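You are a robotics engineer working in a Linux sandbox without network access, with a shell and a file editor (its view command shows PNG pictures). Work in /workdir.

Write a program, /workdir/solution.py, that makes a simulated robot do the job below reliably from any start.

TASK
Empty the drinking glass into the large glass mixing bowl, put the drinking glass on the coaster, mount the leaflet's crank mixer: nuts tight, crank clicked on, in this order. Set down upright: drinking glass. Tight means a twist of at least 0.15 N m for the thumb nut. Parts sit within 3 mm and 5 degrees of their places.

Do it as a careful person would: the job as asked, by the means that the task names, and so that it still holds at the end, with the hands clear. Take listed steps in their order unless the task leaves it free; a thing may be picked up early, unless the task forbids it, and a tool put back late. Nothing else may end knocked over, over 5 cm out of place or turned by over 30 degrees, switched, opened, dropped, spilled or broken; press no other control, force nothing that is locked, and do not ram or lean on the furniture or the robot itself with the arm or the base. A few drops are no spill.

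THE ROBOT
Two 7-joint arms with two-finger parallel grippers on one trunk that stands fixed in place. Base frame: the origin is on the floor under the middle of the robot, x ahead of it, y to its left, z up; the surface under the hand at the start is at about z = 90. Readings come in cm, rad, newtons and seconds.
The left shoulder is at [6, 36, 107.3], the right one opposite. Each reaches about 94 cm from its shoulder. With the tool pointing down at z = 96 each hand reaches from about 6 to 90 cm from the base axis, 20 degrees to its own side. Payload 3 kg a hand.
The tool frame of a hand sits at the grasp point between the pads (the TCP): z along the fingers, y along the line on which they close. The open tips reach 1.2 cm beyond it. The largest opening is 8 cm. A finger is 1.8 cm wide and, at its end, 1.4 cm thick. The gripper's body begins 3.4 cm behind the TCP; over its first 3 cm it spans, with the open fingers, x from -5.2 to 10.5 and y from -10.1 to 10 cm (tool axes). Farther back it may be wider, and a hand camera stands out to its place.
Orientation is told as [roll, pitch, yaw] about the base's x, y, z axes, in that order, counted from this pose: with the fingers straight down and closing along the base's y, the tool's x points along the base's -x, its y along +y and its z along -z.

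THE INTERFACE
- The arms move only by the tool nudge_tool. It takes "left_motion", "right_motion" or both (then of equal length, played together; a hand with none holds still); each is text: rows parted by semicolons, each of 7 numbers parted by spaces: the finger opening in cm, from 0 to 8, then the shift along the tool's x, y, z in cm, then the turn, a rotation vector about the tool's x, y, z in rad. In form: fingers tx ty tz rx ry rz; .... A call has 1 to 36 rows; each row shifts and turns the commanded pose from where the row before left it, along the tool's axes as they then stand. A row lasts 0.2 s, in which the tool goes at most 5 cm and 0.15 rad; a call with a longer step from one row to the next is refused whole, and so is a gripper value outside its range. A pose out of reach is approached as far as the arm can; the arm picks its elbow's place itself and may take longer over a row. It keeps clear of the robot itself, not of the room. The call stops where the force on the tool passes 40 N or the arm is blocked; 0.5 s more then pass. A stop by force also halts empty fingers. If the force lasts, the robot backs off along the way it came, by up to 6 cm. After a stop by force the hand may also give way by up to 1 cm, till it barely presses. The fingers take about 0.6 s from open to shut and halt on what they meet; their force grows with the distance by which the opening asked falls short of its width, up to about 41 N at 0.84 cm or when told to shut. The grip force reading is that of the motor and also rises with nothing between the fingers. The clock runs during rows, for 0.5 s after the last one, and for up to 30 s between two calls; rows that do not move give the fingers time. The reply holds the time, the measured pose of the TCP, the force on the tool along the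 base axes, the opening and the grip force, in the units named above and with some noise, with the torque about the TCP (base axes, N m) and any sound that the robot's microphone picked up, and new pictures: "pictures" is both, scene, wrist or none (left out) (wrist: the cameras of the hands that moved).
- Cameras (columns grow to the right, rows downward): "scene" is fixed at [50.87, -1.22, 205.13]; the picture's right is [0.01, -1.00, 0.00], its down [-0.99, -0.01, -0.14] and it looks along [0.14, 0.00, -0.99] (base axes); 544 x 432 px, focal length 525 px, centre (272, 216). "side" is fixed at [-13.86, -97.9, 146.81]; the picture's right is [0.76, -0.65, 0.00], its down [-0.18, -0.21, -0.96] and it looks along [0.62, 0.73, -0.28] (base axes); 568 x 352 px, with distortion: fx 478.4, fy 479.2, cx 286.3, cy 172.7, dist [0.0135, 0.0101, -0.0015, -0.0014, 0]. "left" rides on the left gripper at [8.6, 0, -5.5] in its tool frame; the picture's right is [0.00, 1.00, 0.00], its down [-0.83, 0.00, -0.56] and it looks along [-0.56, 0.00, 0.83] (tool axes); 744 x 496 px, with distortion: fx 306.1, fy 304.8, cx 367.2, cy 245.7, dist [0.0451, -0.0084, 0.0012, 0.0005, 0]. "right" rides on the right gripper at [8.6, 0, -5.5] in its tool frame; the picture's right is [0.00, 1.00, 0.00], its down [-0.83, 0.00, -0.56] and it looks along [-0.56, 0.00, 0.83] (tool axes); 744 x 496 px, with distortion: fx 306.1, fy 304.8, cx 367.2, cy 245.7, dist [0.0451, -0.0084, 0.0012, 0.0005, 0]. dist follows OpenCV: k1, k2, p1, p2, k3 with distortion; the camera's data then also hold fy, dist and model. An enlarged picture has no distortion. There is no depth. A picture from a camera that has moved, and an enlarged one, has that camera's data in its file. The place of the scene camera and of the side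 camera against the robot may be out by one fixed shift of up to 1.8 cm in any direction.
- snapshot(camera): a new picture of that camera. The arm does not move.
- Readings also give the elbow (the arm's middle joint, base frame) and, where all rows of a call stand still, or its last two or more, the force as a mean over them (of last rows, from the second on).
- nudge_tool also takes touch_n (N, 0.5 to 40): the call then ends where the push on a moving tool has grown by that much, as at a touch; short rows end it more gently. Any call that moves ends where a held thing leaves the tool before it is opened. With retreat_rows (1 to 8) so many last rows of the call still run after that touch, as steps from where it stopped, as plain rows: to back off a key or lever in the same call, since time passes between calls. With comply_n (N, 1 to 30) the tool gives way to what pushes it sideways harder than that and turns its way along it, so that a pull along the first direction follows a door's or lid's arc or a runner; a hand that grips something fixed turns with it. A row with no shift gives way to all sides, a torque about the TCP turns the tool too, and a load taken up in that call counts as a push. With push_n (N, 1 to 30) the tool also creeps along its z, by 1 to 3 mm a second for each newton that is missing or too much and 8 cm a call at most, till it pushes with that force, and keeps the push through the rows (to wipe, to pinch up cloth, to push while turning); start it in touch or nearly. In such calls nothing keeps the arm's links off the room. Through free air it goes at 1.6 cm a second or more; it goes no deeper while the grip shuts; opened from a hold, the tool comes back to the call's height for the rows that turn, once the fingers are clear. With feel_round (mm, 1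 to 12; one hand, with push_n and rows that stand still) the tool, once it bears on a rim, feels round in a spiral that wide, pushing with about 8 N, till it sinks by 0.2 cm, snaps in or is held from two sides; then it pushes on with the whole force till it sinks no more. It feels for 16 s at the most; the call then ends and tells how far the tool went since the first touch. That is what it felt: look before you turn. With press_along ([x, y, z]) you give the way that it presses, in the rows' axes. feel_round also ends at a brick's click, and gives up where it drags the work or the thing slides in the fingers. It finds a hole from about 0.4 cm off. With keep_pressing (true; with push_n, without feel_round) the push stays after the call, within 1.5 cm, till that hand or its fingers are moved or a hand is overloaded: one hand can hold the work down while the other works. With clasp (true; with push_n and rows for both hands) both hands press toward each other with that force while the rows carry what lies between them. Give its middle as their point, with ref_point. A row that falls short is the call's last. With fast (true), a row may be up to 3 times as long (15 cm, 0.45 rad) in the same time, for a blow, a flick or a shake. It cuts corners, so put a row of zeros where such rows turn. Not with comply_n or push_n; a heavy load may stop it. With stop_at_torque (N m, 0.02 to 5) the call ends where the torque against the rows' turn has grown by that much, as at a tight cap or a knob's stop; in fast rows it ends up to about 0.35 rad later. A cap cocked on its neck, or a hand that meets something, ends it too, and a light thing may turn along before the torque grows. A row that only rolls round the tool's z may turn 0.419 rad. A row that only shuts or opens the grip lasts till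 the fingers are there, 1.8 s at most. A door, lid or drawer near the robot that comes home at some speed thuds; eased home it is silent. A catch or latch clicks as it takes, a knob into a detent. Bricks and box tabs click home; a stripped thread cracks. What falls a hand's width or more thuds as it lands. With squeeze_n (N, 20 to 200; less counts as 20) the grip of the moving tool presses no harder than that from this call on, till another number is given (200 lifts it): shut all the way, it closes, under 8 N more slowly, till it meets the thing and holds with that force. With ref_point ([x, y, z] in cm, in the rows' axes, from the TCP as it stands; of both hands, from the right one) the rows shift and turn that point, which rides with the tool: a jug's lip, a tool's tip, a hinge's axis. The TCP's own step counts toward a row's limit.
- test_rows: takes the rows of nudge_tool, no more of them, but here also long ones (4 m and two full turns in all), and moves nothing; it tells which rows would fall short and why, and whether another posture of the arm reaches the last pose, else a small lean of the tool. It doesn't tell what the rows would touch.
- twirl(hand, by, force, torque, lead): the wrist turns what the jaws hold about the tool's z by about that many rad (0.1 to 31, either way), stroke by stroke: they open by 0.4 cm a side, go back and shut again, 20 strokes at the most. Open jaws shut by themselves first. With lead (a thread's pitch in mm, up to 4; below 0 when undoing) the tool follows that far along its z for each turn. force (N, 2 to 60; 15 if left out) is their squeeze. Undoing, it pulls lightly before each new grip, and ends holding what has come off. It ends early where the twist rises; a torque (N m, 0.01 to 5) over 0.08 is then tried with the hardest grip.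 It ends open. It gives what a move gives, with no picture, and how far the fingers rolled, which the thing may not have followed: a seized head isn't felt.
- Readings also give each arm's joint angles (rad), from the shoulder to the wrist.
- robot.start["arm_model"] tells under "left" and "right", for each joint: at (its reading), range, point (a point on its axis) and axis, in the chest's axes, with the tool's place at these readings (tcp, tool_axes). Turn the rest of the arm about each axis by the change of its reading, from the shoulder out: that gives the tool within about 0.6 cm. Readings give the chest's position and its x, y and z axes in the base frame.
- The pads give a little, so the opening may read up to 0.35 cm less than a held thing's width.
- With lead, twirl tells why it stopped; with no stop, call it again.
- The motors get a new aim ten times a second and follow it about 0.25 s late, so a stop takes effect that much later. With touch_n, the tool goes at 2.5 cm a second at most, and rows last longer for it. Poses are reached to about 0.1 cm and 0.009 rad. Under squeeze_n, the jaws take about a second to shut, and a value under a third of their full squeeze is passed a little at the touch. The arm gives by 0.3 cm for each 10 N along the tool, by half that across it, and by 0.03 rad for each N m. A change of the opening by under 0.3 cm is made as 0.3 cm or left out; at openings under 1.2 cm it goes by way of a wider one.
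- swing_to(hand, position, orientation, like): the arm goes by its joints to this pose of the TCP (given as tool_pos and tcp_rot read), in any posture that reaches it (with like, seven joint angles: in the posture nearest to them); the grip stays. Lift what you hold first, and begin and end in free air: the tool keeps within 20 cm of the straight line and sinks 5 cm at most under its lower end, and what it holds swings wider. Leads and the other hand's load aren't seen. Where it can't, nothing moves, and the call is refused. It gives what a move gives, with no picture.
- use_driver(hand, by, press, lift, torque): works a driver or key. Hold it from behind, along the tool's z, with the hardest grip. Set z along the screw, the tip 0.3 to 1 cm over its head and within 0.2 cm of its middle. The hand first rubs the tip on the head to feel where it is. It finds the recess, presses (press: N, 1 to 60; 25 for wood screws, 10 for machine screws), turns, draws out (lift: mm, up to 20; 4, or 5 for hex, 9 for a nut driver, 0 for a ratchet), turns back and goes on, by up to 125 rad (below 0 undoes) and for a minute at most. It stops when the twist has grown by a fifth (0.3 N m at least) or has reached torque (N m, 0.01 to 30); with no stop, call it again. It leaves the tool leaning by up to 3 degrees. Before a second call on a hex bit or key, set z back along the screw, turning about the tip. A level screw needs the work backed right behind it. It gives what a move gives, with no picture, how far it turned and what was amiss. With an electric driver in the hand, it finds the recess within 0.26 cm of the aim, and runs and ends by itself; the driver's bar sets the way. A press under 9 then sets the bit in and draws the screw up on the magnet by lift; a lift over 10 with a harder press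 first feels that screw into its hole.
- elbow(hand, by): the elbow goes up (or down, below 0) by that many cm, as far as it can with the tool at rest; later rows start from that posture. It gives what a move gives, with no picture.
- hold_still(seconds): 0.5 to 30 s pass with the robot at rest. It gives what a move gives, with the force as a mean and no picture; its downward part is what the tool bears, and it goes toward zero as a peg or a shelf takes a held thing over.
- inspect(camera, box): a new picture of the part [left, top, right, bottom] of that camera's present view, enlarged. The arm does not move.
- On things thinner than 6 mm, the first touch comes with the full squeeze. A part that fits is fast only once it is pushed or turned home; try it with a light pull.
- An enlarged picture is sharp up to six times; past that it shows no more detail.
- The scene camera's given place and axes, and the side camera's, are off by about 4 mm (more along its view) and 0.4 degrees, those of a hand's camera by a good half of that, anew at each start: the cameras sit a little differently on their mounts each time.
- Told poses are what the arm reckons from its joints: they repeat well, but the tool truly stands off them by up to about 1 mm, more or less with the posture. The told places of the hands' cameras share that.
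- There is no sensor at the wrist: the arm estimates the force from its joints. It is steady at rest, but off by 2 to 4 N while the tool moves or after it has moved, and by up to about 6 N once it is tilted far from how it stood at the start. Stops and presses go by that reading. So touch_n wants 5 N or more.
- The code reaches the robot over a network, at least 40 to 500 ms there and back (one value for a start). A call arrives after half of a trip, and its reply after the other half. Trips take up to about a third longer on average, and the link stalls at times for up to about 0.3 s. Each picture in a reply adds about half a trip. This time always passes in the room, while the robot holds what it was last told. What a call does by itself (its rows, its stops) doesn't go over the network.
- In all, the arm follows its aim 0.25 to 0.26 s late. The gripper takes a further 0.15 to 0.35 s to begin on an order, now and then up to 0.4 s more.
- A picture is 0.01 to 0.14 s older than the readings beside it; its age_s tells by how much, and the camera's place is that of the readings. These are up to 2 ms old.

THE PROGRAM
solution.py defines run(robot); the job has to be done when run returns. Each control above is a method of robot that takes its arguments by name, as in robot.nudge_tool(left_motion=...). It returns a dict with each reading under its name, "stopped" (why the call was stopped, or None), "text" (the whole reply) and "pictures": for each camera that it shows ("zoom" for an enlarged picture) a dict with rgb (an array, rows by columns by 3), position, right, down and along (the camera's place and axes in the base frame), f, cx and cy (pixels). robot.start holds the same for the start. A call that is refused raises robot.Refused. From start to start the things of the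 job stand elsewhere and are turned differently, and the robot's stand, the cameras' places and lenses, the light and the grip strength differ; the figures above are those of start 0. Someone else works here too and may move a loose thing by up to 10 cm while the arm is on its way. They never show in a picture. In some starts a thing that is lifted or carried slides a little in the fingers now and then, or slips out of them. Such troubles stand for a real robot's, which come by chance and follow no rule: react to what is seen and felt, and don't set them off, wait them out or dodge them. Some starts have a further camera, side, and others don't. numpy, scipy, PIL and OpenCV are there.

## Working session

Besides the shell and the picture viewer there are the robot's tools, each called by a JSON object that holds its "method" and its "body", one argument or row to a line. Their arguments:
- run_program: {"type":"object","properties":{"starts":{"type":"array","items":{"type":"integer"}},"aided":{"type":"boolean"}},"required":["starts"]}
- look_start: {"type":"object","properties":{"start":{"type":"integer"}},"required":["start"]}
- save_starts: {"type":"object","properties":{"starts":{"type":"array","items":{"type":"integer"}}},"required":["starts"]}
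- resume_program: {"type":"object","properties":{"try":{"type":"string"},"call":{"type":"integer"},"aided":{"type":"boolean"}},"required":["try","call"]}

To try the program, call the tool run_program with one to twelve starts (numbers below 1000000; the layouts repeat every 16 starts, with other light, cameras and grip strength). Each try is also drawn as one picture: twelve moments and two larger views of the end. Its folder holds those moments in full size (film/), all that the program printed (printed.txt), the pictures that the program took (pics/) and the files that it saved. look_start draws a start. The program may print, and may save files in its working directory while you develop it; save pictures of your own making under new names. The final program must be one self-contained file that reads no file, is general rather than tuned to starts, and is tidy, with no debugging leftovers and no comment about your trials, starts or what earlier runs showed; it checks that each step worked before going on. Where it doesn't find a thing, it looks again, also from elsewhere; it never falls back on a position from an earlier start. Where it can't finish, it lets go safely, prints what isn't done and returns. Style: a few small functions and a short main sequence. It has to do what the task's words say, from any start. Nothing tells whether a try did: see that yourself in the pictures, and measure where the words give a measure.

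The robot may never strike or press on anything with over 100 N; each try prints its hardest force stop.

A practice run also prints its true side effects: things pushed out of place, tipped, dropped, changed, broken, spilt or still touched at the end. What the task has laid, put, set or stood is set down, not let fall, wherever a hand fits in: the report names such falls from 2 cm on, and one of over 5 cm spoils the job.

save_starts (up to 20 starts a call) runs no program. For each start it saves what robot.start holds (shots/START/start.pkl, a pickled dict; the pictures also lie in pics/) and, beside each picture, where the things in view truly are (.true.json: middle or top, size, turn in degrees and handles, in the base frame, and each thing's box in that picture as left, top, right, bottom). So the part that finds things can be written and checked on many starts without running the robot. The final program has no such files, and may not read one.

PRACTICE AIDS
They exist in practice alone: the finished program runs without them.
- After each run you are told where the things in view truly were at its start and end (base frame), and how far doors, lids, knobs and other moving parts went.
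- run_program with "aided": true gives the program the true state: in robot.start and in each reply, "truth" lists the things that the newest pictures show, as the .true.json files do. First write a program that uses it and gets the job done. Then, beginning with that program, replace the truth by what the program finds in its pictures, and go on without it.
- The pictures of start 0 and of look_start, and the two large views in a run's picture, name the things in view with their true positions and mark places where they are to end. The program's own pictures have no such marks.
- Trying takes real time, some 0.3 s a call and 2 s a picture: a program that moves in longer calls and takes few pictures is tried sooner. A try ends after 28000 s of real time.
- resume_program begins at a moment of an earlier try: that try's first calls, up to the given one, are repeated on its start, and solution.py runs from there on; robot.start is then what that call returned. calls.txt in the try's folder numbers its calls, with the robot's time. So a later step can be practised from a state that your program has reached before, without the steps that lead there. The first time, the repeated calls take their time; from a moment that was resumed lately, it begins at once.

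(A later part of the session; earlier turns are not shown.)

View /workdir/pics/m.png

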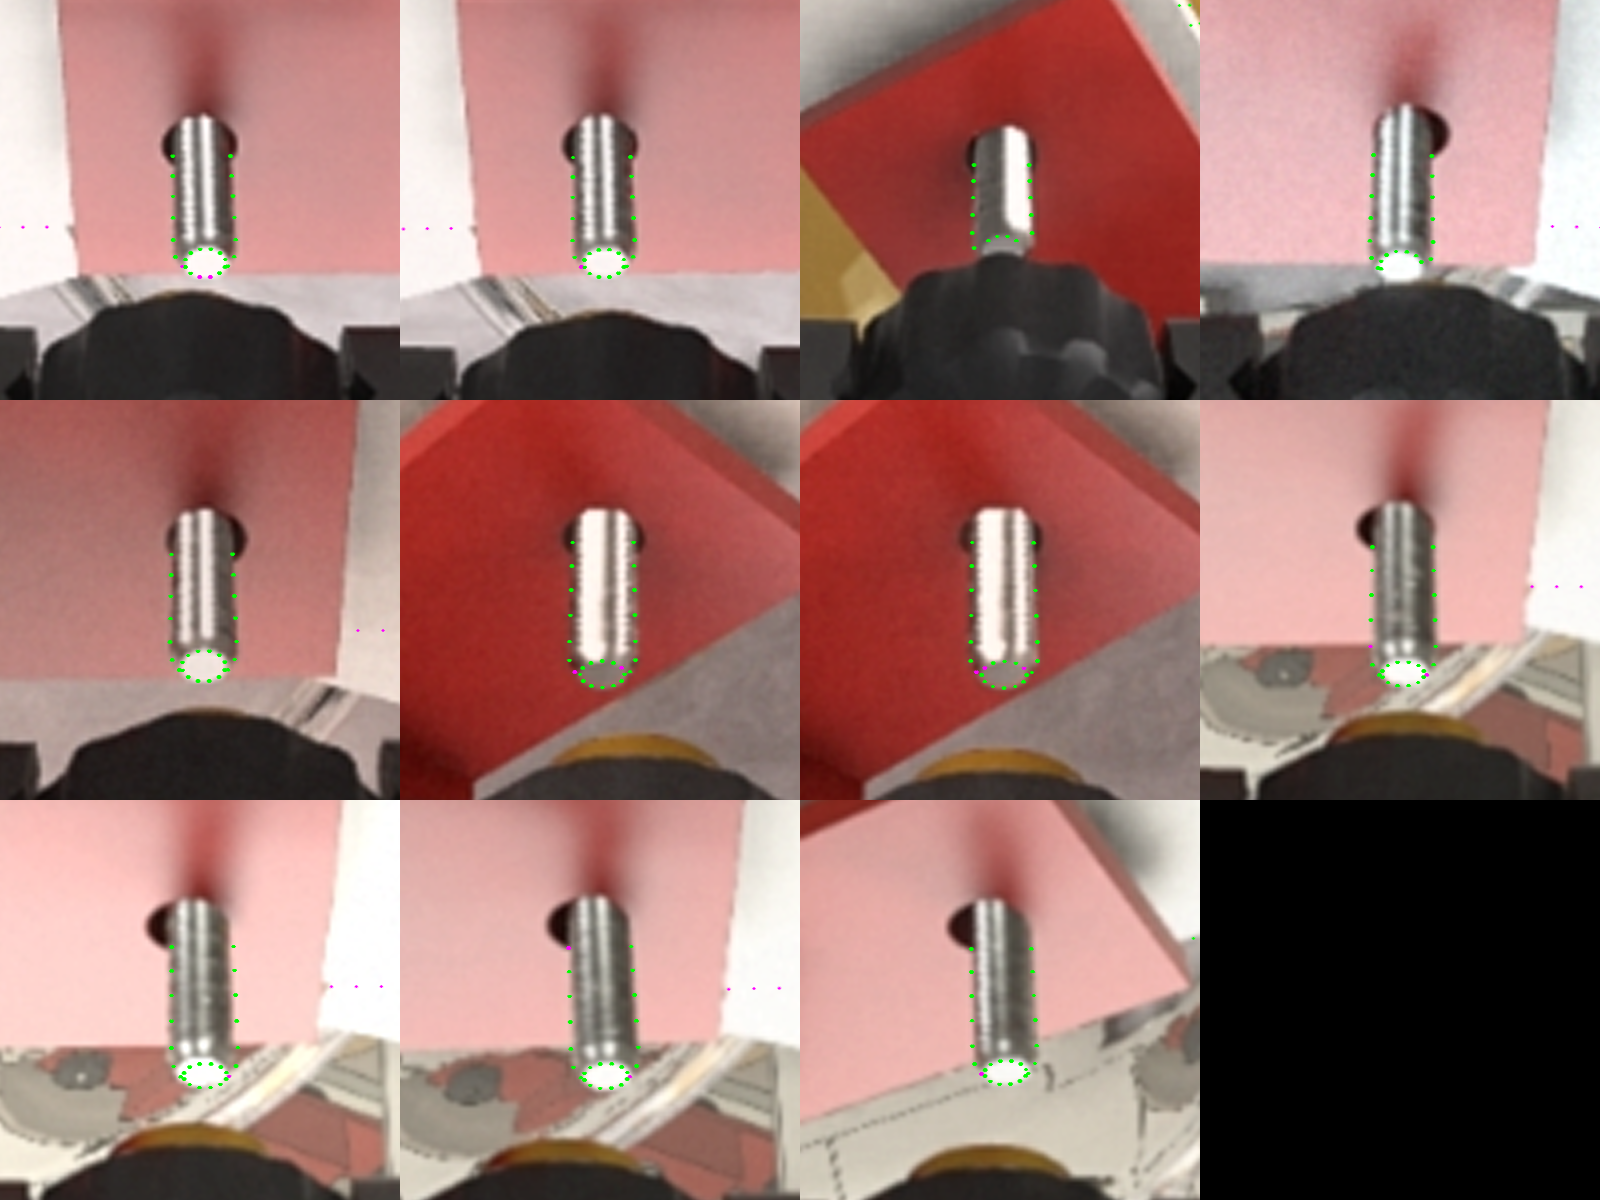

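```bash
cd /workdir && wc -l src/*.py dev/hooks.py && cat src/a_geo.py src/b_shapes.py
```

```text
  164 src/a_geo.py
   76 src/b_shapes.py
  103 src/c_vis.py
  211 src/d_find.py
  122 src/e_arm.py
  234 src/f_plan.py
  338 src/g_job.py
  118 src/h_main.py
  123 dev/hooks.py
 1489 total
"""Pours the glass into the bowl, sets it on the coaster and mounts the crank mixer.

Lengths are in cm and angles in rad. A pose is a 4 x 4 matrix in the base frame.
Things are found by fitting their shapes to the pictures of the hand cameras.
"""
from collections import namedtuple
from functools import lru_cache
from itertools import accumulate, product

import cv2
import numpy as np
from numpy import cos, pi, radians, sin
from numpy.linalg import inv, norm
from scipy.spatial import ConvexHull, cKDTree

TABLE = 90.0
X, Y, Z = np.eye(3)


class Trouble(Exception):
    """A step did not work."""


# ---------------------------------------------------------------- poses

def turn(axis, angle=1.0):
    pose = np.eye(4)
    pose[:3, :3] = cv2.Rodrigues(np.asarray(axis, float) * angle)[0]
    return pose


def shift(x=0.0, y=0.0, z=0.0):
    pose = np.eye(4)
    pose[:3, 3] = x, y, z
    return pose


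def frame(axes, origin):
    return np.r_[np.transpose([*axes, origin]), [[0, 0, 0, 1]]]


def about(point, pose):
    return shift(*point) @ pose @ shift(*-np.asarray(point, float))


def apply(pose, points):
    return np.asarray(points, float) @ pose[:3, :3].T + pose[:3, 3]


def place(pose):
    return pose[:3, 3]


def rotvec(pose, start=np.eye(4)):
    return cv2.Rodrigues(pose[:3, :3] @ start[:3, :3].T)[0].ravel()


def heading(vector):
    return np.arctan2(vector[1], vector[0])


def unit(vectors):
    return vectors / (norm(vectors, axis=-1, keepdims=True) + 1e-12)


def tool_pose(position, yaw=0.0, pitch=0.0, roll=0.0):
    return shift(*position) @ turn(Z, yaw) @ turn(Y, pitch) @ turn(X, roll) @ turn(Y, pi)


def between(start, end, step, angle):
    """Poses on the straight way from start (left out) to end."""
    way, spin = place(end) - place(start), rotvec(end, start)
    count = int(max(norm(way) / step, norm(spin) / angle)) + 1
    return [shift(*way * t) @ about(place(start), turn(spin, t)) @ start for t in np.arange(1, count + 1) / count]


# ---------------------------------------------------------------- shapes

def circle(radius, z, x=0.0, y=0.0, count=24, start=0.0, end=2 * pi):
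    angles = np.linspace(start, end, count, endpoint=end - start < 6)
    return np.c_[x + radius * cos(angles), y + radius * sin(angles), np.full(count, z)]


def lathe(*profile, x=0.0, y=0.0, count=24):
    return np.vstack([circle(radius, z, x, y, count) for radius, z in profile])


def box(xs, ys, zs):
    xs, ys, zs = [(-v, v) if np.isscalar(v) else v for v in (xs, ys, zs)]
    return np.array(list(product(xs, ys, zs)), float)


def hull_edges(points, spacing):
    """Face planes of a convex piece, and samples of its edges: point, tangent, both normals, length."""
    hull = ConvexHull(points)
    samples = []
    for face, corners in enumerate(hull.simplices):
        for k, other in enumerate(hull.neighbors[face]):
            first, second = hull.equations[[face, other], :3]
            if face < other and first @ second < 0.99999:
                a, b = points[np.delete(corners, k)]
                count = int(norm(b - a) / spacing) + 1
                samples += [[*a + (b - a) * (i + 0.5) / count, *unit(b - a), *first, *second, norm(b - a) / count]
                            for i in range(count)]
    return np.unique(hull.equations.round(5), axis=0), np.array(samples)


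def loop_edges(loop, normal=Z):
    """Samples of a closed line on a face."""
    sides = np.roll(loop, -1, 0) - loop
    normals = np.tile(normal, (len(loop), 2))
    return np.c_[loop + sides / 2, unit(sides), normals, norm(sides, axis=1)]


PLAIN, DARK, RED, RIM, HIDDEN = range(5)


class Shape:
    """Convex pieces and lines on them, each with its tone, and further points that are in the way."""

    def __init__(self, pieces=(), lines=(), bulk=(), spacing=0.3):
        self.solids, samples, tones, sharp = [], [np.zeros((0, 13))], [], []
        for tone, points in pieces:
            planes, edges = hull_edges(points, spacing)
            middle = points.mean(0)
            self.solids.append((planes, middle, norm(points - middle, axis=1).max()))
            samples.append(edges)
            tones += [tone] * len(edges)
            sharp += list((edges[:, 6:9] * edges[:, 9:12]).sum(1) < 0.75)
        for tone, loop in lines:
            samples.append(loop_edges(loop))
            tones += [tone] * len(loop)
            sharp += [True] * len(loop)
        self.edges, self.tones, self.sharp = np.vstack(samples), np.array(tones), np.array(sharp, bool)
        self.corners = np.vstack([*[points for _, points in pieces], *bulk])
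        cloud = np.vstack([self.edges[:, :3], *bulk])
        self.cloud = cloud[np.unique((cloud / 0.45).round(), axis=0, return_index=True)[1]]

    def distance(self, points, reach):
        """How near the points come to the pieces, up to reach."""
        for planes, middle, radius in self.solids:
            near = points[((points - middle) ** 2).sum(1) < (radius + reach) ** 2]
            if len(near):
                reach = min(reach, (near @ planes[:, :3].T + planes[:, 3]).max(1).min())
        return reach

    def hides(self, points, eye, swell=-0.03):
        """Which of the points lie behind a piece, as seen from eye."""
        hidden = np.zeros(len(points), bool)
        rays = points - eye
        for planes, middle, radius in self.solids:
            near = norm(np.cross(unit(rays), middle - eye), axis=1) < radius + 1
            slope = rays[near] @ planes[:, :3].T + 1e-9
            meet = (swell - planes[:, 3] - planes[:, :3] @ eye) / slope
            hidden[near] |= np.where(slope < 0, meet, 0).max(1) < np.where(slope > 0, meet, 1).min(1).clip(None, 1)
        return hidden

    def outline(self, eye):
        """Indices of the edge samples seen from eye, and which of them lie on the silhouette."""
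        rays = eye - self.edges[:, :3]
        first, second = (rays * self.edges[:, 6:9]).sum(1) > 0, (rays * self.edges[:, 9:12]).sum(1) > 0
        seen = np.flatnonzero(((first != second) | (first & self.sharp) | (self.tones == RIM)) & (self.tones != HIDDEN))
        seen = seen[~self.hides(self.edges[seen, :3], eye)]
        return seen, (first != second)[seen]


def both_ends(items):
    return items + [(tone, points * [-1, -1, 1]) for tone, points in items]


def arc_piece(inner, outer, low, high, start, end):
    return np.vstack([circle(r, z, count=3, start=start, end=end) for r in (inner, outer) for z in (low, high)])


def bowl_shape(radius, height):
    wall = [circle(radius * np.interp(z / height, [0, 0.15, 0.3, 0.5, 0.75, 1], [0.45, 0.62, 0.75, 0.87, 0.96, 1]), z,
                   count=120) for z in np.linspace(0, height, 14)]
    return Shape(lines=[(RIM, circle(radius - 0.2, height - 0.15, count=120))], bulk=wall)


def board_shape(length, width, *pieces):
    top = list(product(np.arange(-length / 2, length / 2, 0.8), np.arange(-width / 2, width / 2, 0.8), [0.8]))
    return Shape([(PLAIN, box(length / 2, width / 2, (0, 0.8))), *pieces], bulk=[top], spacing=0.5)


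def leaflet_shape():
    """A leaning sheet, known by its edges and by the first and the last of its pictures."""
    face = shift(-9.65) @ turn(Y, -pi / 3)
    prints = [circle(4.2, 0, 6.9, -15.1, 40), circle(4.45, 0, 0, 15.1, 40) * [0.78, 1, 1] + 19.5 * X]
    sheet = list(product(np.linspace(0, 30.6, 36), np.linspace(-21, 21, 50), [0]))
    return Shape([(PLAIN, apply(face, box((0.4, 30.6), 21, (-0.1, 0))))], [(PLAIN, apply(face, loop)) for loop in prints * 2],
                 [apply(face, sheet)], spacing=1)


STUD, HOLE = 8.2, 2.15

SHAPES = {
    'bridge': Shape(both_ends([(PLAIN, lathe((0.9, 0), (0.9, 0.6), x=STUD)),
                               (PLAIN, lathe((0.3, 0.6), (0.3, 2.65), (0.2, 2.8), x=STUD, count=12)),
                               *[(HIDDEN, arc_piece(10.4, 12.2, -2.2, -0.4, a, a + 0.18)) for a in (-0.36, -0.18, 0, 0.18)]])
                    + [(PLAIN, box(10.8, 2.4, (-1, 0)))],
                    both_ends([(PLAIN, circle(1.575, 0, HOLE, count=36))])),
    'gearbox': Shape([(RED, box(9.6, 2, (0, 0.4))), (RED, np.r_[box(4.04, 2.07, (0.4, 2.65)), box(3.82, 1.85, (2.97, 2.97))]),
                      (PLAIN, lathe((1.1, 3), (1.1, 3.28))), (PLAIN, lathe((0.49, 3.28), (0.49, 4.55), (0.38, 4.7)))],
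                     both_ends([(PLAIN, circle(0.39, 0.4, STUD, count=16))])),
    'beater': Shape([(DARK, lathe((1.88, 0), (1.88, 0.4))), (DARK, lathe((1.5, 0), (1.5, -0.85), (1.2, -1.4))),
                     (PLAIN, lathe((0.7, 0.4), (0.7, 1.85), (0.45, 2.1), count=16)),
                     (PLAIN, lathe((0.25, -1.4), (0.25, -3.85), count=12)),
                     (PLAIN, lathe((0.25, -3.85), (1.05, -5.5), (1.35, -6.9), (1.35, -8.1), (0.88, -9.2), (0.1, -9.6), count=16))]),
    'nut': Shape([(DARK, lathe((1.33, 0.62), (1.33, 1.48), (1.24, 1.6))), (HIDDEN, lathe((0.7, 0), (0.7, 0.62), count=12))],
                 [(PLAIN, circle(0.32, 1.6, count=12))] * 3),
    'crank': Shape([(PLAIN, lathe((1.1, 0), (1.1, 1.9))), (PLAIN, box((0.85, 6.25), 0.65, (0, 1.1))),
                    (DARK, lathe((0.65, 1.1), (1.2, 3.3), (1.2, 4.05), (0.8, 4.6), x=5.6))]),
    'glass': Shape([(HIDDEN, lathe((3, 0), (4.06, 10.6)))], [(RIM, circle(4.0, 10.8, count=72))]),
    'bowl': bowl_shape(11.4, 10.3),
    'side bowl': bowl_shape(9.9, 9.0),
    'coaster': Shape([(PLAIN, lathe((4.8, 0), (4.8, 0.6), count=48))]),
    'mixer board': board_shape(34, 23, (PLAIN, box((3.8, 15.8), (-8.4, -4), (10.7, 11.2))),
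                               *[(PLAIN, box(0.27, 0.27, (0.8, 10.7)) + (9.8 + x, y - 6.2, 0))
                                 for x, y in product((-5.7, 5.7), (-1.9, 1.9))]),
    'crank board': board_shape(13, 15, *[(PLAIN, lathe((0.25, 0.8), (0.25, 1.6), x=-3.5, y=y, count=8)) for y in (-3.5, 3.5)]),
    'leaflet': leaflet_shape(),
}

PALM = Shape([(HIDDEN, points) for points in (
    np.r_[box(1.8, 9.6, (-3.4, -3.4)), box(2.1, 10.2, (-4.4, -10.7))], box((-5.2, -2), 1.6, (-8.4, -4.4)),
    box((7.3, 10.9), 1.3, (-8.6, -4.9)), np.r_[box((2, 4), 0.8, (-10.7, -9)), box((8, 9), 0.8, (-8.6, -7))],
    lathe((4.6, -9.5), (4.6, -17), count=12), box(3, 9.5, (-16, -10.7)))], spacing=2)


@lru_cache
def fingers(opening):
    pad = box(0.9, (0, 1.35), (-0.6, 1.2))
    shank = np.r_[box(0.9, (0.7, 1.35), (-0.6, -0.6)), box(1.05, (0.7, 2.45), (-2.2, -3.4))]
    return Shape(both_ends([(HIDDEN, points + Y * opening / 2) for points in (pad, shank)]), spacing=2)


# The dark sides of the open pads that face the camera, without their ragged inner edges.
OPEN_PADS = Shape([(DARK, box((0.89, 0.9), (4.2 * side, 4.87 * side), (-0.56, 0.92))) for side in (1, -1)], spacing=0.05)
OPEN_PADS.tones[abs(OPEN_PADS.edges[:, 1]) < 4.25] = HIDDEN
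```

```bash
cd /workdir && cat src/c_vis.py src/d_find.py
```

```text
# ---------------------------------------------------------------- pictures

class View:
    """A picture with its camera's pose and the things that may hide others in it."""

    def __init__(self, picture, correction=np.eye(4), screens=()):
        self.camera = correction @ frame([picture[key] for key in ('right', 'down', 'along')], picture['position'])
        self.eye = place(self.camera)
        self.focal = np.array([picture['f'], picture.get('fy', picture['f'])])
        self.centre = np.array([picture['cx'], picture['cy']]) - 0.5
        self.lens = picture.get('dist', np.zeros(5))
        self.image = np.log(picture['rgb'].astype(np.float32) + 16)
        self.screens, self.layers = list(screens), {}

    def project(self, points):
        local = (points - self.eye) @ self.camera[:3, :3]
        x, y = np.moveaxis((local[..., :2] / np.maximum(local[..., 2:], 0.1)).clip(-2, 2), -1, 0)
        k1, k2, p1, p2, _ = self.lens
        r2 = x * x + y * y
        scale = 1 + k1 * r2 + k2 * r2 * r2 + 2 * (p1 * y + p2 * x)
        return (np.stack([x * scale + p2 * r2, y * scale + p1 * r2], -1) * self.focal + self.centre).astype(np.float32)

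    def sees(self, points, screens=()):
        pixels = self.project(points)
        seen = ((pixels > 2) & (pixels < np.array(self.image.shape[1::-1]) - 3)).all(1)
        for shape, pose in [*self.screens, *screens]:
            seen[seen] = ~shape.hides(apply(inv(pose), points[seen]), apply(inv(pose), self.eye), 0.06)
        return seen

    def sample(self, pixels, level=0):
        """The log colours at the pixels, blurred over some 2 ** (level / 2) of them."""
        if level not in self.layers:
            self.layers[level] = cv2.GaussianBlur(self.image, None, 0.7 * 2 ** (level / 2))
        return cv2.remap(self.layers[level], pixels, None, cv2.INTER_LINEAR, borderMode=cv2.BORDER_REPLICATE)


OFFSETS = np.arange(-13, 14)


def match_edges(shape, pose, view, spread, screens=()):
    """For each edge sample in view: its place, the direction across it, how far off the
    picture shows an edge, that edge's strength (0 to 1) and the length that the sample stands for."""
    index, on_outline = shape.outline(apply(inv(pose), view.eye))
    seen = view.sees(apply(pose, shape.edges[index, :3]), screens)
    edges, tones, on_outline = shape.edges[index[seen]], shape.tones[index[seen]], on_outline[seen]
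    if len(edges) < 3:
        return np.zeros((0, 9))
    points, tangents = apply(pose, edges[:, :3]), edges[:, 3:6] @ pose[:3, :3].T
    rays = points - view.eye
    across = np.cross(unit(rays), tangents)
    lengths = edges[:, 12] * norm(across, axis=1)
    across = unit(across) * np.sign((across * ((edges[:, 6:9] + edges[:, 9:12]) @ pose[:3, :3].T)).sum(1) + 1e-9)[:, None]
    pixel = np.median(rays @ view.camera[:3, 2]) / view.focal[0]
    step = max(spread / 4, 0.6 * pixel, 0.05 * (tones == RIM).any())
    lines = points[:, None] + OFFSETS[:, None] * step * across[:, None]
    level = int(max(0, 2 * np.log2(step / pixel / 0.7)))
    slide = 2 * step * tangents[:, None]
    before, after = view.sample(view.project(lines - slide), level), view.sample(view.project(lines + slide), level)
    colours = (before + after + view.sample(view.project(lines), level)) / 3
    change = colours[:, 4:] - colours[:, :-4]
    tone = np.where(on_outline | (tones == RIM), tones, PLAIN)[:, None]
    ridge = cv2.blur(colours.mean(2), (3, 1))
    ridge = cv2.morphologyEx(ridge, cv2.MORPH_BLACKHAT, np.ones((1, int(0.45 / step) * 2 + 3)))[:, 2:-2]
    response = np.select([tone == DARK, tone == RED, tone == RIM],
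                         [change.mean(2), change[..., 1] - change[..., 0], cv2.blur(ridge, (int(0.15 / step) * 2 + 1, 1))],
                         norm(change, axis=2) / 1.7)
    left, middle, right = response[:, :-2], response[:, 1:-1], response[:, 2:]
    contrast = (middle - 0.5 * norm(after - before, axis=2)[:, 3:-3] / 1.7).clip(0)
    strength = np.where((middle > left) & (middle >= right), contrast ** 2, 0)
    strength /= strength + np.where(tone == PLAIN, 0.07, 0.2) ** 2
    offsets = step * (OFFSETS[3:-3] + ((left - right) / (2 * (left + right - 2 * middle) - 1e-9)).clip(-0.5, 0.5))
    best = np.arange(len(points)), (strength * np.exp(-0.5 * (offsets / (6 * step)) ** 2)).argmax(1)
    return np.c_[points, across, offsets[best], strength[best], lengths]


def support(matches, tolerance):
    """The share of a shape's visible edges that the pictures bear out."""
    agree = matches[:, 7] * np.exp(-0.5 * (matches[:, 6] / tolerance) ** 2)
    return agree @ matches[:, 8] / (matches[:, 8].sum() + 2)


def fit(shape, guess, views, doubt, spreads=(0.5, 0.25, 0.12, 0.06), axes=None, screens=()):
    """The pose near guess that suits the views best, and its support.

    doubt: how far guess may be off along and about the axes (the base's, if none are given)."""
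    axes = shift(*place(guess)) if axes is None else axes
    change, pose = np.zeros(6), guess
    for spread in np.repeat(spreads, 2):
        matches = np.vstack([match_edges(shape, pose, view, spread, screens) for view in views])
        points, across = apply(inv(axes), matches[:, :3]), matches[:, 3:6] @ axes[:3, :3]
        slopes, step = np.c_[across, np.cross(points - change[:3], across)], np.zeros(6)
        for _ in range(4):
            left = matches[:, 6] - slopes @ step
            weights = matches[:, 7] * matches[:, 8] / (1 + (left / spread * 1.5) ** 2) ** 2 / spread ** 2
            prior = np.asarray(doubt, float) ** -2
            step = np.linalg.solve((slopes.T * weights) @ slopes + np.diag(prior),
                                   (slopes.T * weights) @ matches[:, 6] - prior * change)
        change = change + step
        pose = axes @ shift(*change[:3]) @ turn(change[3:]) @ inv(axes) @ guess
    matches[:, 6] -= slopes @ step
    return pose, support(matches, max(spreads[-1], 0.08))


# ---------------------------------------------------------------- finding things

CELL = 0.3
GRID = np.stack(np.meshgrid(np.arange(26, 116, CELL), np.arange(-72, 72, CELL), indexing='ij'), -1)


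def stands_out(colours, size, how):
    return cv2.morphologyEx(colours.mean(2), how, np.ones((int(size / CELL) | 1,) * 2))


CUES = {
    'dark': lambda c: stands_out(c, 6, cv2.MORPH_BLACKHAT) * 2.5 - 0.8,
    'line': lambda c: stands_out(c, 1.2, cv2.MORPH_BLACKHAT) * 5 - 0.2,
    'faint line': lambda c: stands_out(c, 1.2, cv2.MORPH_BLACKHAT) * 16 - 0.5,
    'busy': lambda c: stands_out(c, 1.6, cv2.MORPH_GRADIENT) * 12 - 1.6,
    'white': lambda c: c.mean(2) * 1.5 + 0.3,
    'red': lambda c: (c @ [1, -1, 0] - abs(c @ [0, 1, -1])) * 2.5,
    'tan': lambda c: c @ [2.5, 0, -2.5],
    'green': lambda c: np.where(abs(c @ [1, 0, -1]) < 0.3, c @ [-8, 16, -8] + 0.2, 0),
}


def overhead(views, z, cue):
    """A map of how strongly the views show a cue at height z."""
    points = np.dstack([GRID, np.full(GRID.shape[:2], z)])
    coarse = points[2::4, 2::4]
    total, count = 0, 0.5
    for view in views:
        seen = view.sees(coarse.reshape(-1, 3)).reshape(coarse.shape[:2]) & (norm(coarse - view.eye, axis=2) < 62)
        seen = cv2.resize(seen.astype(np.float32), GRID.shape[1::-1]) > 0.99
        colours = view.sample(view.project(points), 1)
        total = total + seen * CUES[cue](colours - np.median(colours[seen][::7], axis=0)).clip(0, 1)
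        count = count + seen
    return (total / count).astype(np.float32)


def peaks(chart, size, count, least=0.1):
    """Poses on the table where a map looks like a ring or disc (outer, inner radius) or a bar ([length, width])."""
    bar = isinstance(size, list)
    span = np.arange(-(reach := int((norm(size) / 2 if bar else size[0]) / CELL) + 6), reach + 1) * CELL
    x, y = np.meshgrid(span, span, indexing='ij')
    yaws = np.linspace(0, pi, int(size[0] * max(1, 2 / size[1])), endpoint=False) if bar else [0.0]
    scores = []
    for yaw in yaws:
        if bar:
            out = np.maximum(abs(x * cos(yaw) + y * sin(yaw)) - size[0] / 2, abs(y * cos(yaw) - x * sin(yaw)) - size[1] / 2)
        else:
            out = np.maximum(np.hypot(x, y) - size[0], size[1] - np.hypot(x, y))
        inside, around = (out <= 0) & (out > -2.5), (out > 0.3) & (out < 1.5)
        scores.append(cv2.filter2D(chart, -1, (inside / inside.sum() - around / around.sum()).astype(np.float32)))
    best, found = np.max(scores, 0), []
    while len(found) < count and best.max() > least:
        at = np.unravel_index(best.argmax(), best.shape)
        found.append(shift(*GRID[at], TABLE) @ turn(Z, yaws[int(np.argmax([score[at] for score in scores]))]))
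        best[norm(GRID - GRID[at], axis=2) < max(2, 0.3 * size[0])] = 0
    return found


ROUND = ('beater', 'nut', 'glass', 'bowl', 'side bowl', 'coaster')
MATS = {'mixer board': 0.8, 'crank board': 0.8, 'coaster': 0.6}


class Thing:
    """base: the thing on which it has been seated, if any."""

    def __init__(self, kind, pose, score=1.0):
        self.kind, self.shape, self.pose, self.score = kind, SHAPES[kind], pose, score
        self.base, self.tight = None, False

    def settle(self, things):
        """Lets the thing rest on the table or a mat, and gives a lying beater a level y axis."""
        if self.kind != 'beater' and self.pose[2, 2] > 0.994:
            self.pose = shift(*self.at) @ turn(Z, heading(self.pose[:3, 0]))
        points = apply(self.pose, self.shape.corners)
        heights = points[:, 2] - TABLE
        for mat in [thing for thing in things if thing.kind in MATS and self.kind not in MATS]:
            heights -= MATS[mat.kind] * (abs(apply(inv(mat.pose), points)[:, :2]) < mat.shape.corners.max(0)[:2]).all(1)
        if abs(heights.min()) < 0.7 and not self.hangs:
            self.pose = shift(z=-heights.min()) @ self.pose
        if self.kind == 'beater' and not self.hangs:
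            self.pose = self.pose @ turn(Z, heading(-self.pose[2]))

    def refit(self, views, doubt, screens, axes=None, guess=None):
        """The pose near the known one that suits the views, and its support. A round thing keeps its spin."""
        guess = self.pose if guess is None else guess
        pose, score = fit(self.shape, guess, views, doubt, axes=axes, screens=screens)
        return pose @ turn(Z, rotvec(inv(pose) @ guess)[2] * (self.kind in ROUND)), score

    def distance(self, pose):
        """How far the thing is from a pose, at its farthest corner."""
        return norm(apply(self.pose, self.shape.corners) - apply(pose, self.shape.corners), axis=1).max()

    @property
    def hangs(self):
        return self.kind == 'beater' and self.pose[2, 2] > 0.7

    @property
    def at(self):
        return place(self.pose)

    @property
    def middle(self):
        return apply(self.pose, self.shape.cloud.mean(0))


def all_ways(pose, count):
    return [turn(Z, angle) @ pose for angle in np.arange(count) * 2 * pi / count]


# For each kind: the cue that shows it, at what height and size, the number of places to try,
# the poses that it may have there, and how far it may then be off in height and in tilt.
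LOOKS = {
    'bowl': [('line', 10.2, (11.5, 10.9), 2, [shift()], 0.15, 0.003)],
    'side bowl': [('line', 8.9, (10, 9.4), 4, [shift()], 0.15, 0.003)],
    'leaflet': [('faint line', 0, [42, 1], 8, [turn(Z, -pi / 2) @ shift(9.65, y) for y in range(-13, 14)], 0.1, 0.003)],
    'mixer board': [('green', 0.8, [34, 23], 3, all_ways(shift(), 2), 0.1, 0.003)],
    'crank board': [('green', 0.8, [15, 13], 4, all_ways(shift(), 4), 0.1, 0.003)],
    'bridge': [('white', 3, [21.6, 4.8], 5, [shift(x, 0, 2.8) for x in range(-5, 6)], 0.5, 0.03)],
    'gearbox': [('red', 1.3, [19.2, 4], 3, [shift(z=0.6)], 0.5, 0.03)],
    'glass': [('line', 10.8, (4.25, 3.7), 4, [shift(z=0.2)], 0.3, 0.003)],
    'coaster': [('tan', 0.6, (4.8, 0), 4, [shift()], 0.1, 0.003)],
    'beater': [('dark', 1.9, (1.5, 0), 14, all_ways(shift(z=2.3) @ turn(Y, 1.5) @ shift(z=0.55), 16), 0.5, 0.1),
               ('dark', 11.2, (1.9, 0), 8, [shift(z=11.2), shift(z=10.4)], 0.5, 0.2)],
    'crank': [('dark', 1.9, (1.5, 0), 14, all_ways(shift(-5.6, 0, 0.7), 18)
               + all_ways(shift(z=1.9) @ turn(X, 1.43) @ shift(-5.6, 0, -3), 18)
               + all_ways(shift(z=1.9) @ turn(X, -1.43) @ shift(-5.6, 0, -3), 18), 0.4, 0.08)],
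    'nut': [('dark', 1.9, (1.5, 0), 14, [shift(z=0.6)], 0.5, 0.02)],
}


OPAQUE = ('leaflet', 'mixer board', 'bridge', 'gearbox')


def screens_of(things):
    return [(thing.shape, thing.pose) for thing in things if thing.kind in OPAQUE]


def best_views(views, point, count, screens):
    clear = [view for view in views if view.sees(point + np.eye(3) + 0.3 * Z, screens).all()]
    return sorted(clear, key=lambda view: norm(view.eye - point))[:count]


def candidates(kind, views, known, spots):
    """Fits of a kind at the places where its cue shows. spots keeps the places found for each cue."""
    shape, screens, rough = SHAPES[kind], screens_of(known), []
    for cue, z, size, count, poses, rise, tilt in LOOKS[kind]:
        if (key := (cue, z, str(size))) not in spots:
            spots[key] = peaks(overhead(views, TABLE + z, cue), size, count, 0.2 if cue == 'dark' else 0.02)
        for spot in spots[key]:
            near = best_views(views, place(spot) + z * Z, 5, screens if cue == 'dark' else ())
            if len(near) < 2:
                continue
            guesses = sorted([spot @ pose for pose in poses], key=lambda guess: -support(np.vstack(
                [match_edges(shape, guess, view, 0.3) for view in near[:2]]), 0.3))
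            doubt = [1.5, 1.5, rise, tilt, tilt, 0.2]
            rough += [(*fit(shape, guess, near[:3], doubt, (0.7, 0.35), screens=screens), near, doubt)
                      for guess in guesses[:3]]
    rough = [trial for trial in sorted(rough, key=lambda trial: -trial[1])
             if np.mean([view.sees(apply(trial[0], shape.edges[::5, :3]), screens) for view in trial[2]]) > 0.25]
    return [Thing(kind, *fit(shape, pose, near, doubt, (0.3, 0.2, 0.12), screens=screens))
            for pose, _, near, doubt in rough[:12 if kind == 'beater' else 6]]


# The kinds in the order of search, with how many of each there are and the support that a find needs.
SOUGHT = [{'bowl': (1, 0.25), 'side bowl': (2, 0.22)}, {'leaflet': (1, 0.3)}, {'mixer board': (1, 0.35)},
          {'crank board': (1, 0.4)}, {'bridge': (1, 0.45)}, {'gearbox': (1, 0.38)}, {'coaster': (1, 0.35)},
          {'glass': (1, 0.3)}, {'crank': (1, 0.4), 'nut': (2, 0.36), 'beater': (2, 0.25)}]


def needed(kind):
    return next(group[kind][1] for group in SOUGHT if kind in group)


def doubt_of(thing):
    """How far a thing may be off its known pose, along and about the base's axes."""
    tilt = LOOKS[thing.kind][0][-1] if thing.kind in ('beater', 'crank') else 0.004
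    return [0.6, 0.6, 0.2 if thing.kind in ('beater', 'crank') else 0.08, tilt, tilt, 0.1]


def overlap(one, other):
    points = apply(inv(other.pose) @ one.pose, one.shape.edges[::3, :3])
    if one.kind == other.kind or 'bowl' in one.kind and 'bowl' in other.kind:
        return norm(one.middle - other.middle) < (2 if one.kind in ('nut', 'beater') else 10)
    return other.kind not in MATS and other.shape.distance(points, 0) < -0.4


def find_things(views, known):
    """The known things and all others that the views show."""
    things, spots = list(known), {}
    for group in SOUGHT:
        lacking = lambda kind: sum(thing.kind == kind for thing in things) < group[kind][0]
        finds = [thing for kind in filter(lacking, group) for thing in candidates(kind, views, things, spots)]
        for thing in sorted(finds, key=lambda find: -find.score):
            if lacking(thing.kind) and thing.score > group[thing.kind][1] and not any(overlap(thing, other) for other in things):
                thing.settle(things)
                things.append(thing)
    return things


def find_clutter(views, things):
    """The spots of the table on which something else lies, and places where it is bare."""
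    busy = GRID[::3, ::3][overhead(views, TABLE + 1, 'busy')[::3, ::3] > 0.55]
    unknown = busy[cKDTree(busy).query(busy, 8)[0][:, -1] < 2]
    for thing in things:
        distances = cKDTree(apply(thing.pose, thing.shape.cloud)[:, :2]).query(unknown)[0]
        unknown = unknown[distances > (2 if 'board' in thing.kind else 6)]
    taken = cKDTree(np.vstack([busy, *[apply(thing.pose, thing.shape.cloud)[:, :2] for thing in things]]))
    places = np.array(list(product(range(35, 56, 4), range(-32, 33, 4))))
    return unknown, places[taken.query(places)[0] > 9]
```

```bash
cd /workdir && cat src/e_arm.py
```

```text
# ---------------------------------------------------------------- the arms

HOME = [0, -0.8, -0.2, 2.3, -0.1, 1.6, -0.1]


class Arm:
    """An arm with its kinematics, its camera and the thing that it holds.

    grip: the held thing's pose in the tool's frame. exit: the way out while the hand is round a thing at rest."""

    def __init__(self, robot, side):
        start, model = robot.start, robot.start['arm_model'][side]
        chest = frame(start['chest axes'], start['chest position'])
        self.robot, self.side, self.sign = robot, side, 1 if side == 'left' else -1
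        self.zero, self.limits = np.array(model['at']), np.array(model['range']) + [0.1, -0.1]
        self.limits[3, 0] = 0.6
        self.pivots, self.axes = apply(chest, model['point']), unit(np.array(model['axis'])) @ chest[:3, :3].T
        self.twists = np.array([np.pad(np.cross(axis, [X, Y, Z, -pivot]).T, ((0, 1), (0, 0)))
                                for axis, pivot in zip(self.axes, self.pivots)])
        self.tip = chest @ frame(model['tool_axes'], model['tcp'])
        self.park = tool_pose((35, 45 * self.sign, 125))
        self.held = self.grasp = self.grip = None
        self.opening, self.correction, self.exit = 8.0, np.eye(4), []
        self.read(start)

    def read(self, reply):
        self.reply, self.joints = reply, np.array(reply[self.side + '_joint angles'])
        self.pose = tool_pose(reply[self.side + '_tool_pos'], *reply[self.side + '_tcp_rot'][::-1])
        self.width = reply[self.side + '_opening']
        if self.held:
            self.held.pose = self.pose @ self.grip
        return reply

    def forward(self, joints):
        """The tool's pose and each joint's pivot and axis."""
        angles = (joints - self.zero)[:, None, None]
        turns = np.eye(4) + sin(angles) * self.twists + (1 - cos(angles)) * self.twists @ self.twists
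        links = np.array(list(accumulate(turns, np.matmul)))
        pivots, axes = np.einsum('nij,knj->kni', links[:, :3, :3], [self.pivots, self.axes])
        return links[-1] @ self.tip, pivots + links[:, :3, 3], axes

    def solve(self, goal, joints):
        """The joint angles with which the arm comes to goal from these, or None."""
        for _ in range(14):
            pose, pivots, axes = self.forward(joints)
            error = np.r_[(place(goal) - place(pose)) / 30, rotvec(goal, pose)]
            if norm(error) < 0.003:
                return joints
            slopes = np.c_[np.cross(axes, place(pose) - pivots) / 30, axes]
            free = (2 * abs(self.limits.T - joints).min(0)).clip(0.05, 1)[:, None] * slopes
            step = free @ np.linalg.solve(slopes.T @ free + 1e-3 * np.eye(6), error * min(1, 0.4 / norm(error)))
            joints = (joints + step).clip(*self.limits.T)

    def stretch(self, tool):
        """How far the wrist is from the shoulder."""
        return norm(apply(tool, -21 * Z) - self.pivots[0])

    def rows(self, way, step, angle):
        poses = [self.pose]
        for pose in way:
            poses += between(poses[-1], pose, step, angle)
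        return [[*place(change), *rotvec(change)] for change in inv(poses[:-1]) @ poses[1:]]

    def motion(self, rows):
        return {self.side + '_motion': '; '.join(' '.join(f'{value:.4f}' for value in (self.opening, *row)) for row in rows)}

    def reaches(self, way):
        """Whether the robot says that the arm can follow a way from where it is."""
        rows = np.array(self.rows(way, 100, 2))[:36]
        allowed = (norm(rows[:, :3], axis=1).cumsum() < 390) & (norm(rows[:, 3:], axis=1).cumsum() < 12)
        return 'short' not in self.robot.test_rows(**self.motion(rows[allowed]))['text']

    def send(self, rows, **options):
        return self.read(self.robot.nudge_tool(**self.motion(rows), pictures='none', **options))

    def move(self, *way, step=4.0, angle=0.12, **options):
        """Goes through the poses. Tells whether it came through without a stop."""
        rows = self.rows(way, step, angle)
        for first in range(0, len(rows), 36):
            if self.send(rows[first:first + 36], **options)['stopped']:
                return False
        return norm(place(self.pose) - place(way[-1])) < 1.5

    def go(self, *way, **options):
        if not self.move(*way, **options):
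            raise Trouble(f"the {self.side} arm fell short: {self.reply['stopped'] or 'out of reach'}")

    def feel(self, *way, step=0.25):
        """Goes gently through the poses, up to a touch. Tells how far short of the last one it stopped."""
        self.move(*way, step=step, angle=0.03, touch_n=6)
        return norm(place(self.pose) - place(way[-1]))

    def swing_home(self):
        """Rises clear of the table and goes by the joints to the parking place, in the usual posture."""
        self.move(shift(z=max(0, 123 - self.pose[2, 3])) @ self.pose)
        self.read(self.robot.swing_to(hand=self.side, position=place(self.park).tolist(), orientation=[0, 0, 0], like=HOME))

    def set_fingers(self, opening):
        self.opening = min(opening, 8)
        self.send(np.zeros((1, 6)))

    @property
    def load(self):
        return self.held and (self.held.shape, self.grip)

    def snapshot(self):
        return self.robot.snapshot(camera=self.side)['pictures'][self.side]

    def view(self, picture, pose, with_load=True):
        screens = [(fingers(round(self.width, 1)), pose)]
        if with_load and self.held and self.held.kind != 'glass':
            screens.append((self.held.shape, pose @ self.grip))
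        return View(picture, pose @ self.correction @ inv(pose), screens)

    def calibrate(self, shots):
        """Finds the camera's true place from pictures of the open fingers, each with the tool's pose."""
        views = [View(picture, inv(pose)) for picture, pose in shots]
        fits = [fit(OPEN_PADS, shift(*views[0].camera[:3, 2] * depth), views, [0.5] * 3 + [0.003] * 3,
                    (0.5, 0.25, 0.12, 0.06, 0.03), shift(*views[0].eye)) for depth in (0, -0.5, 0.5, -1, 1)]
        self.correction = inv(max(fits, key=lambda found: found[1])[0])
```

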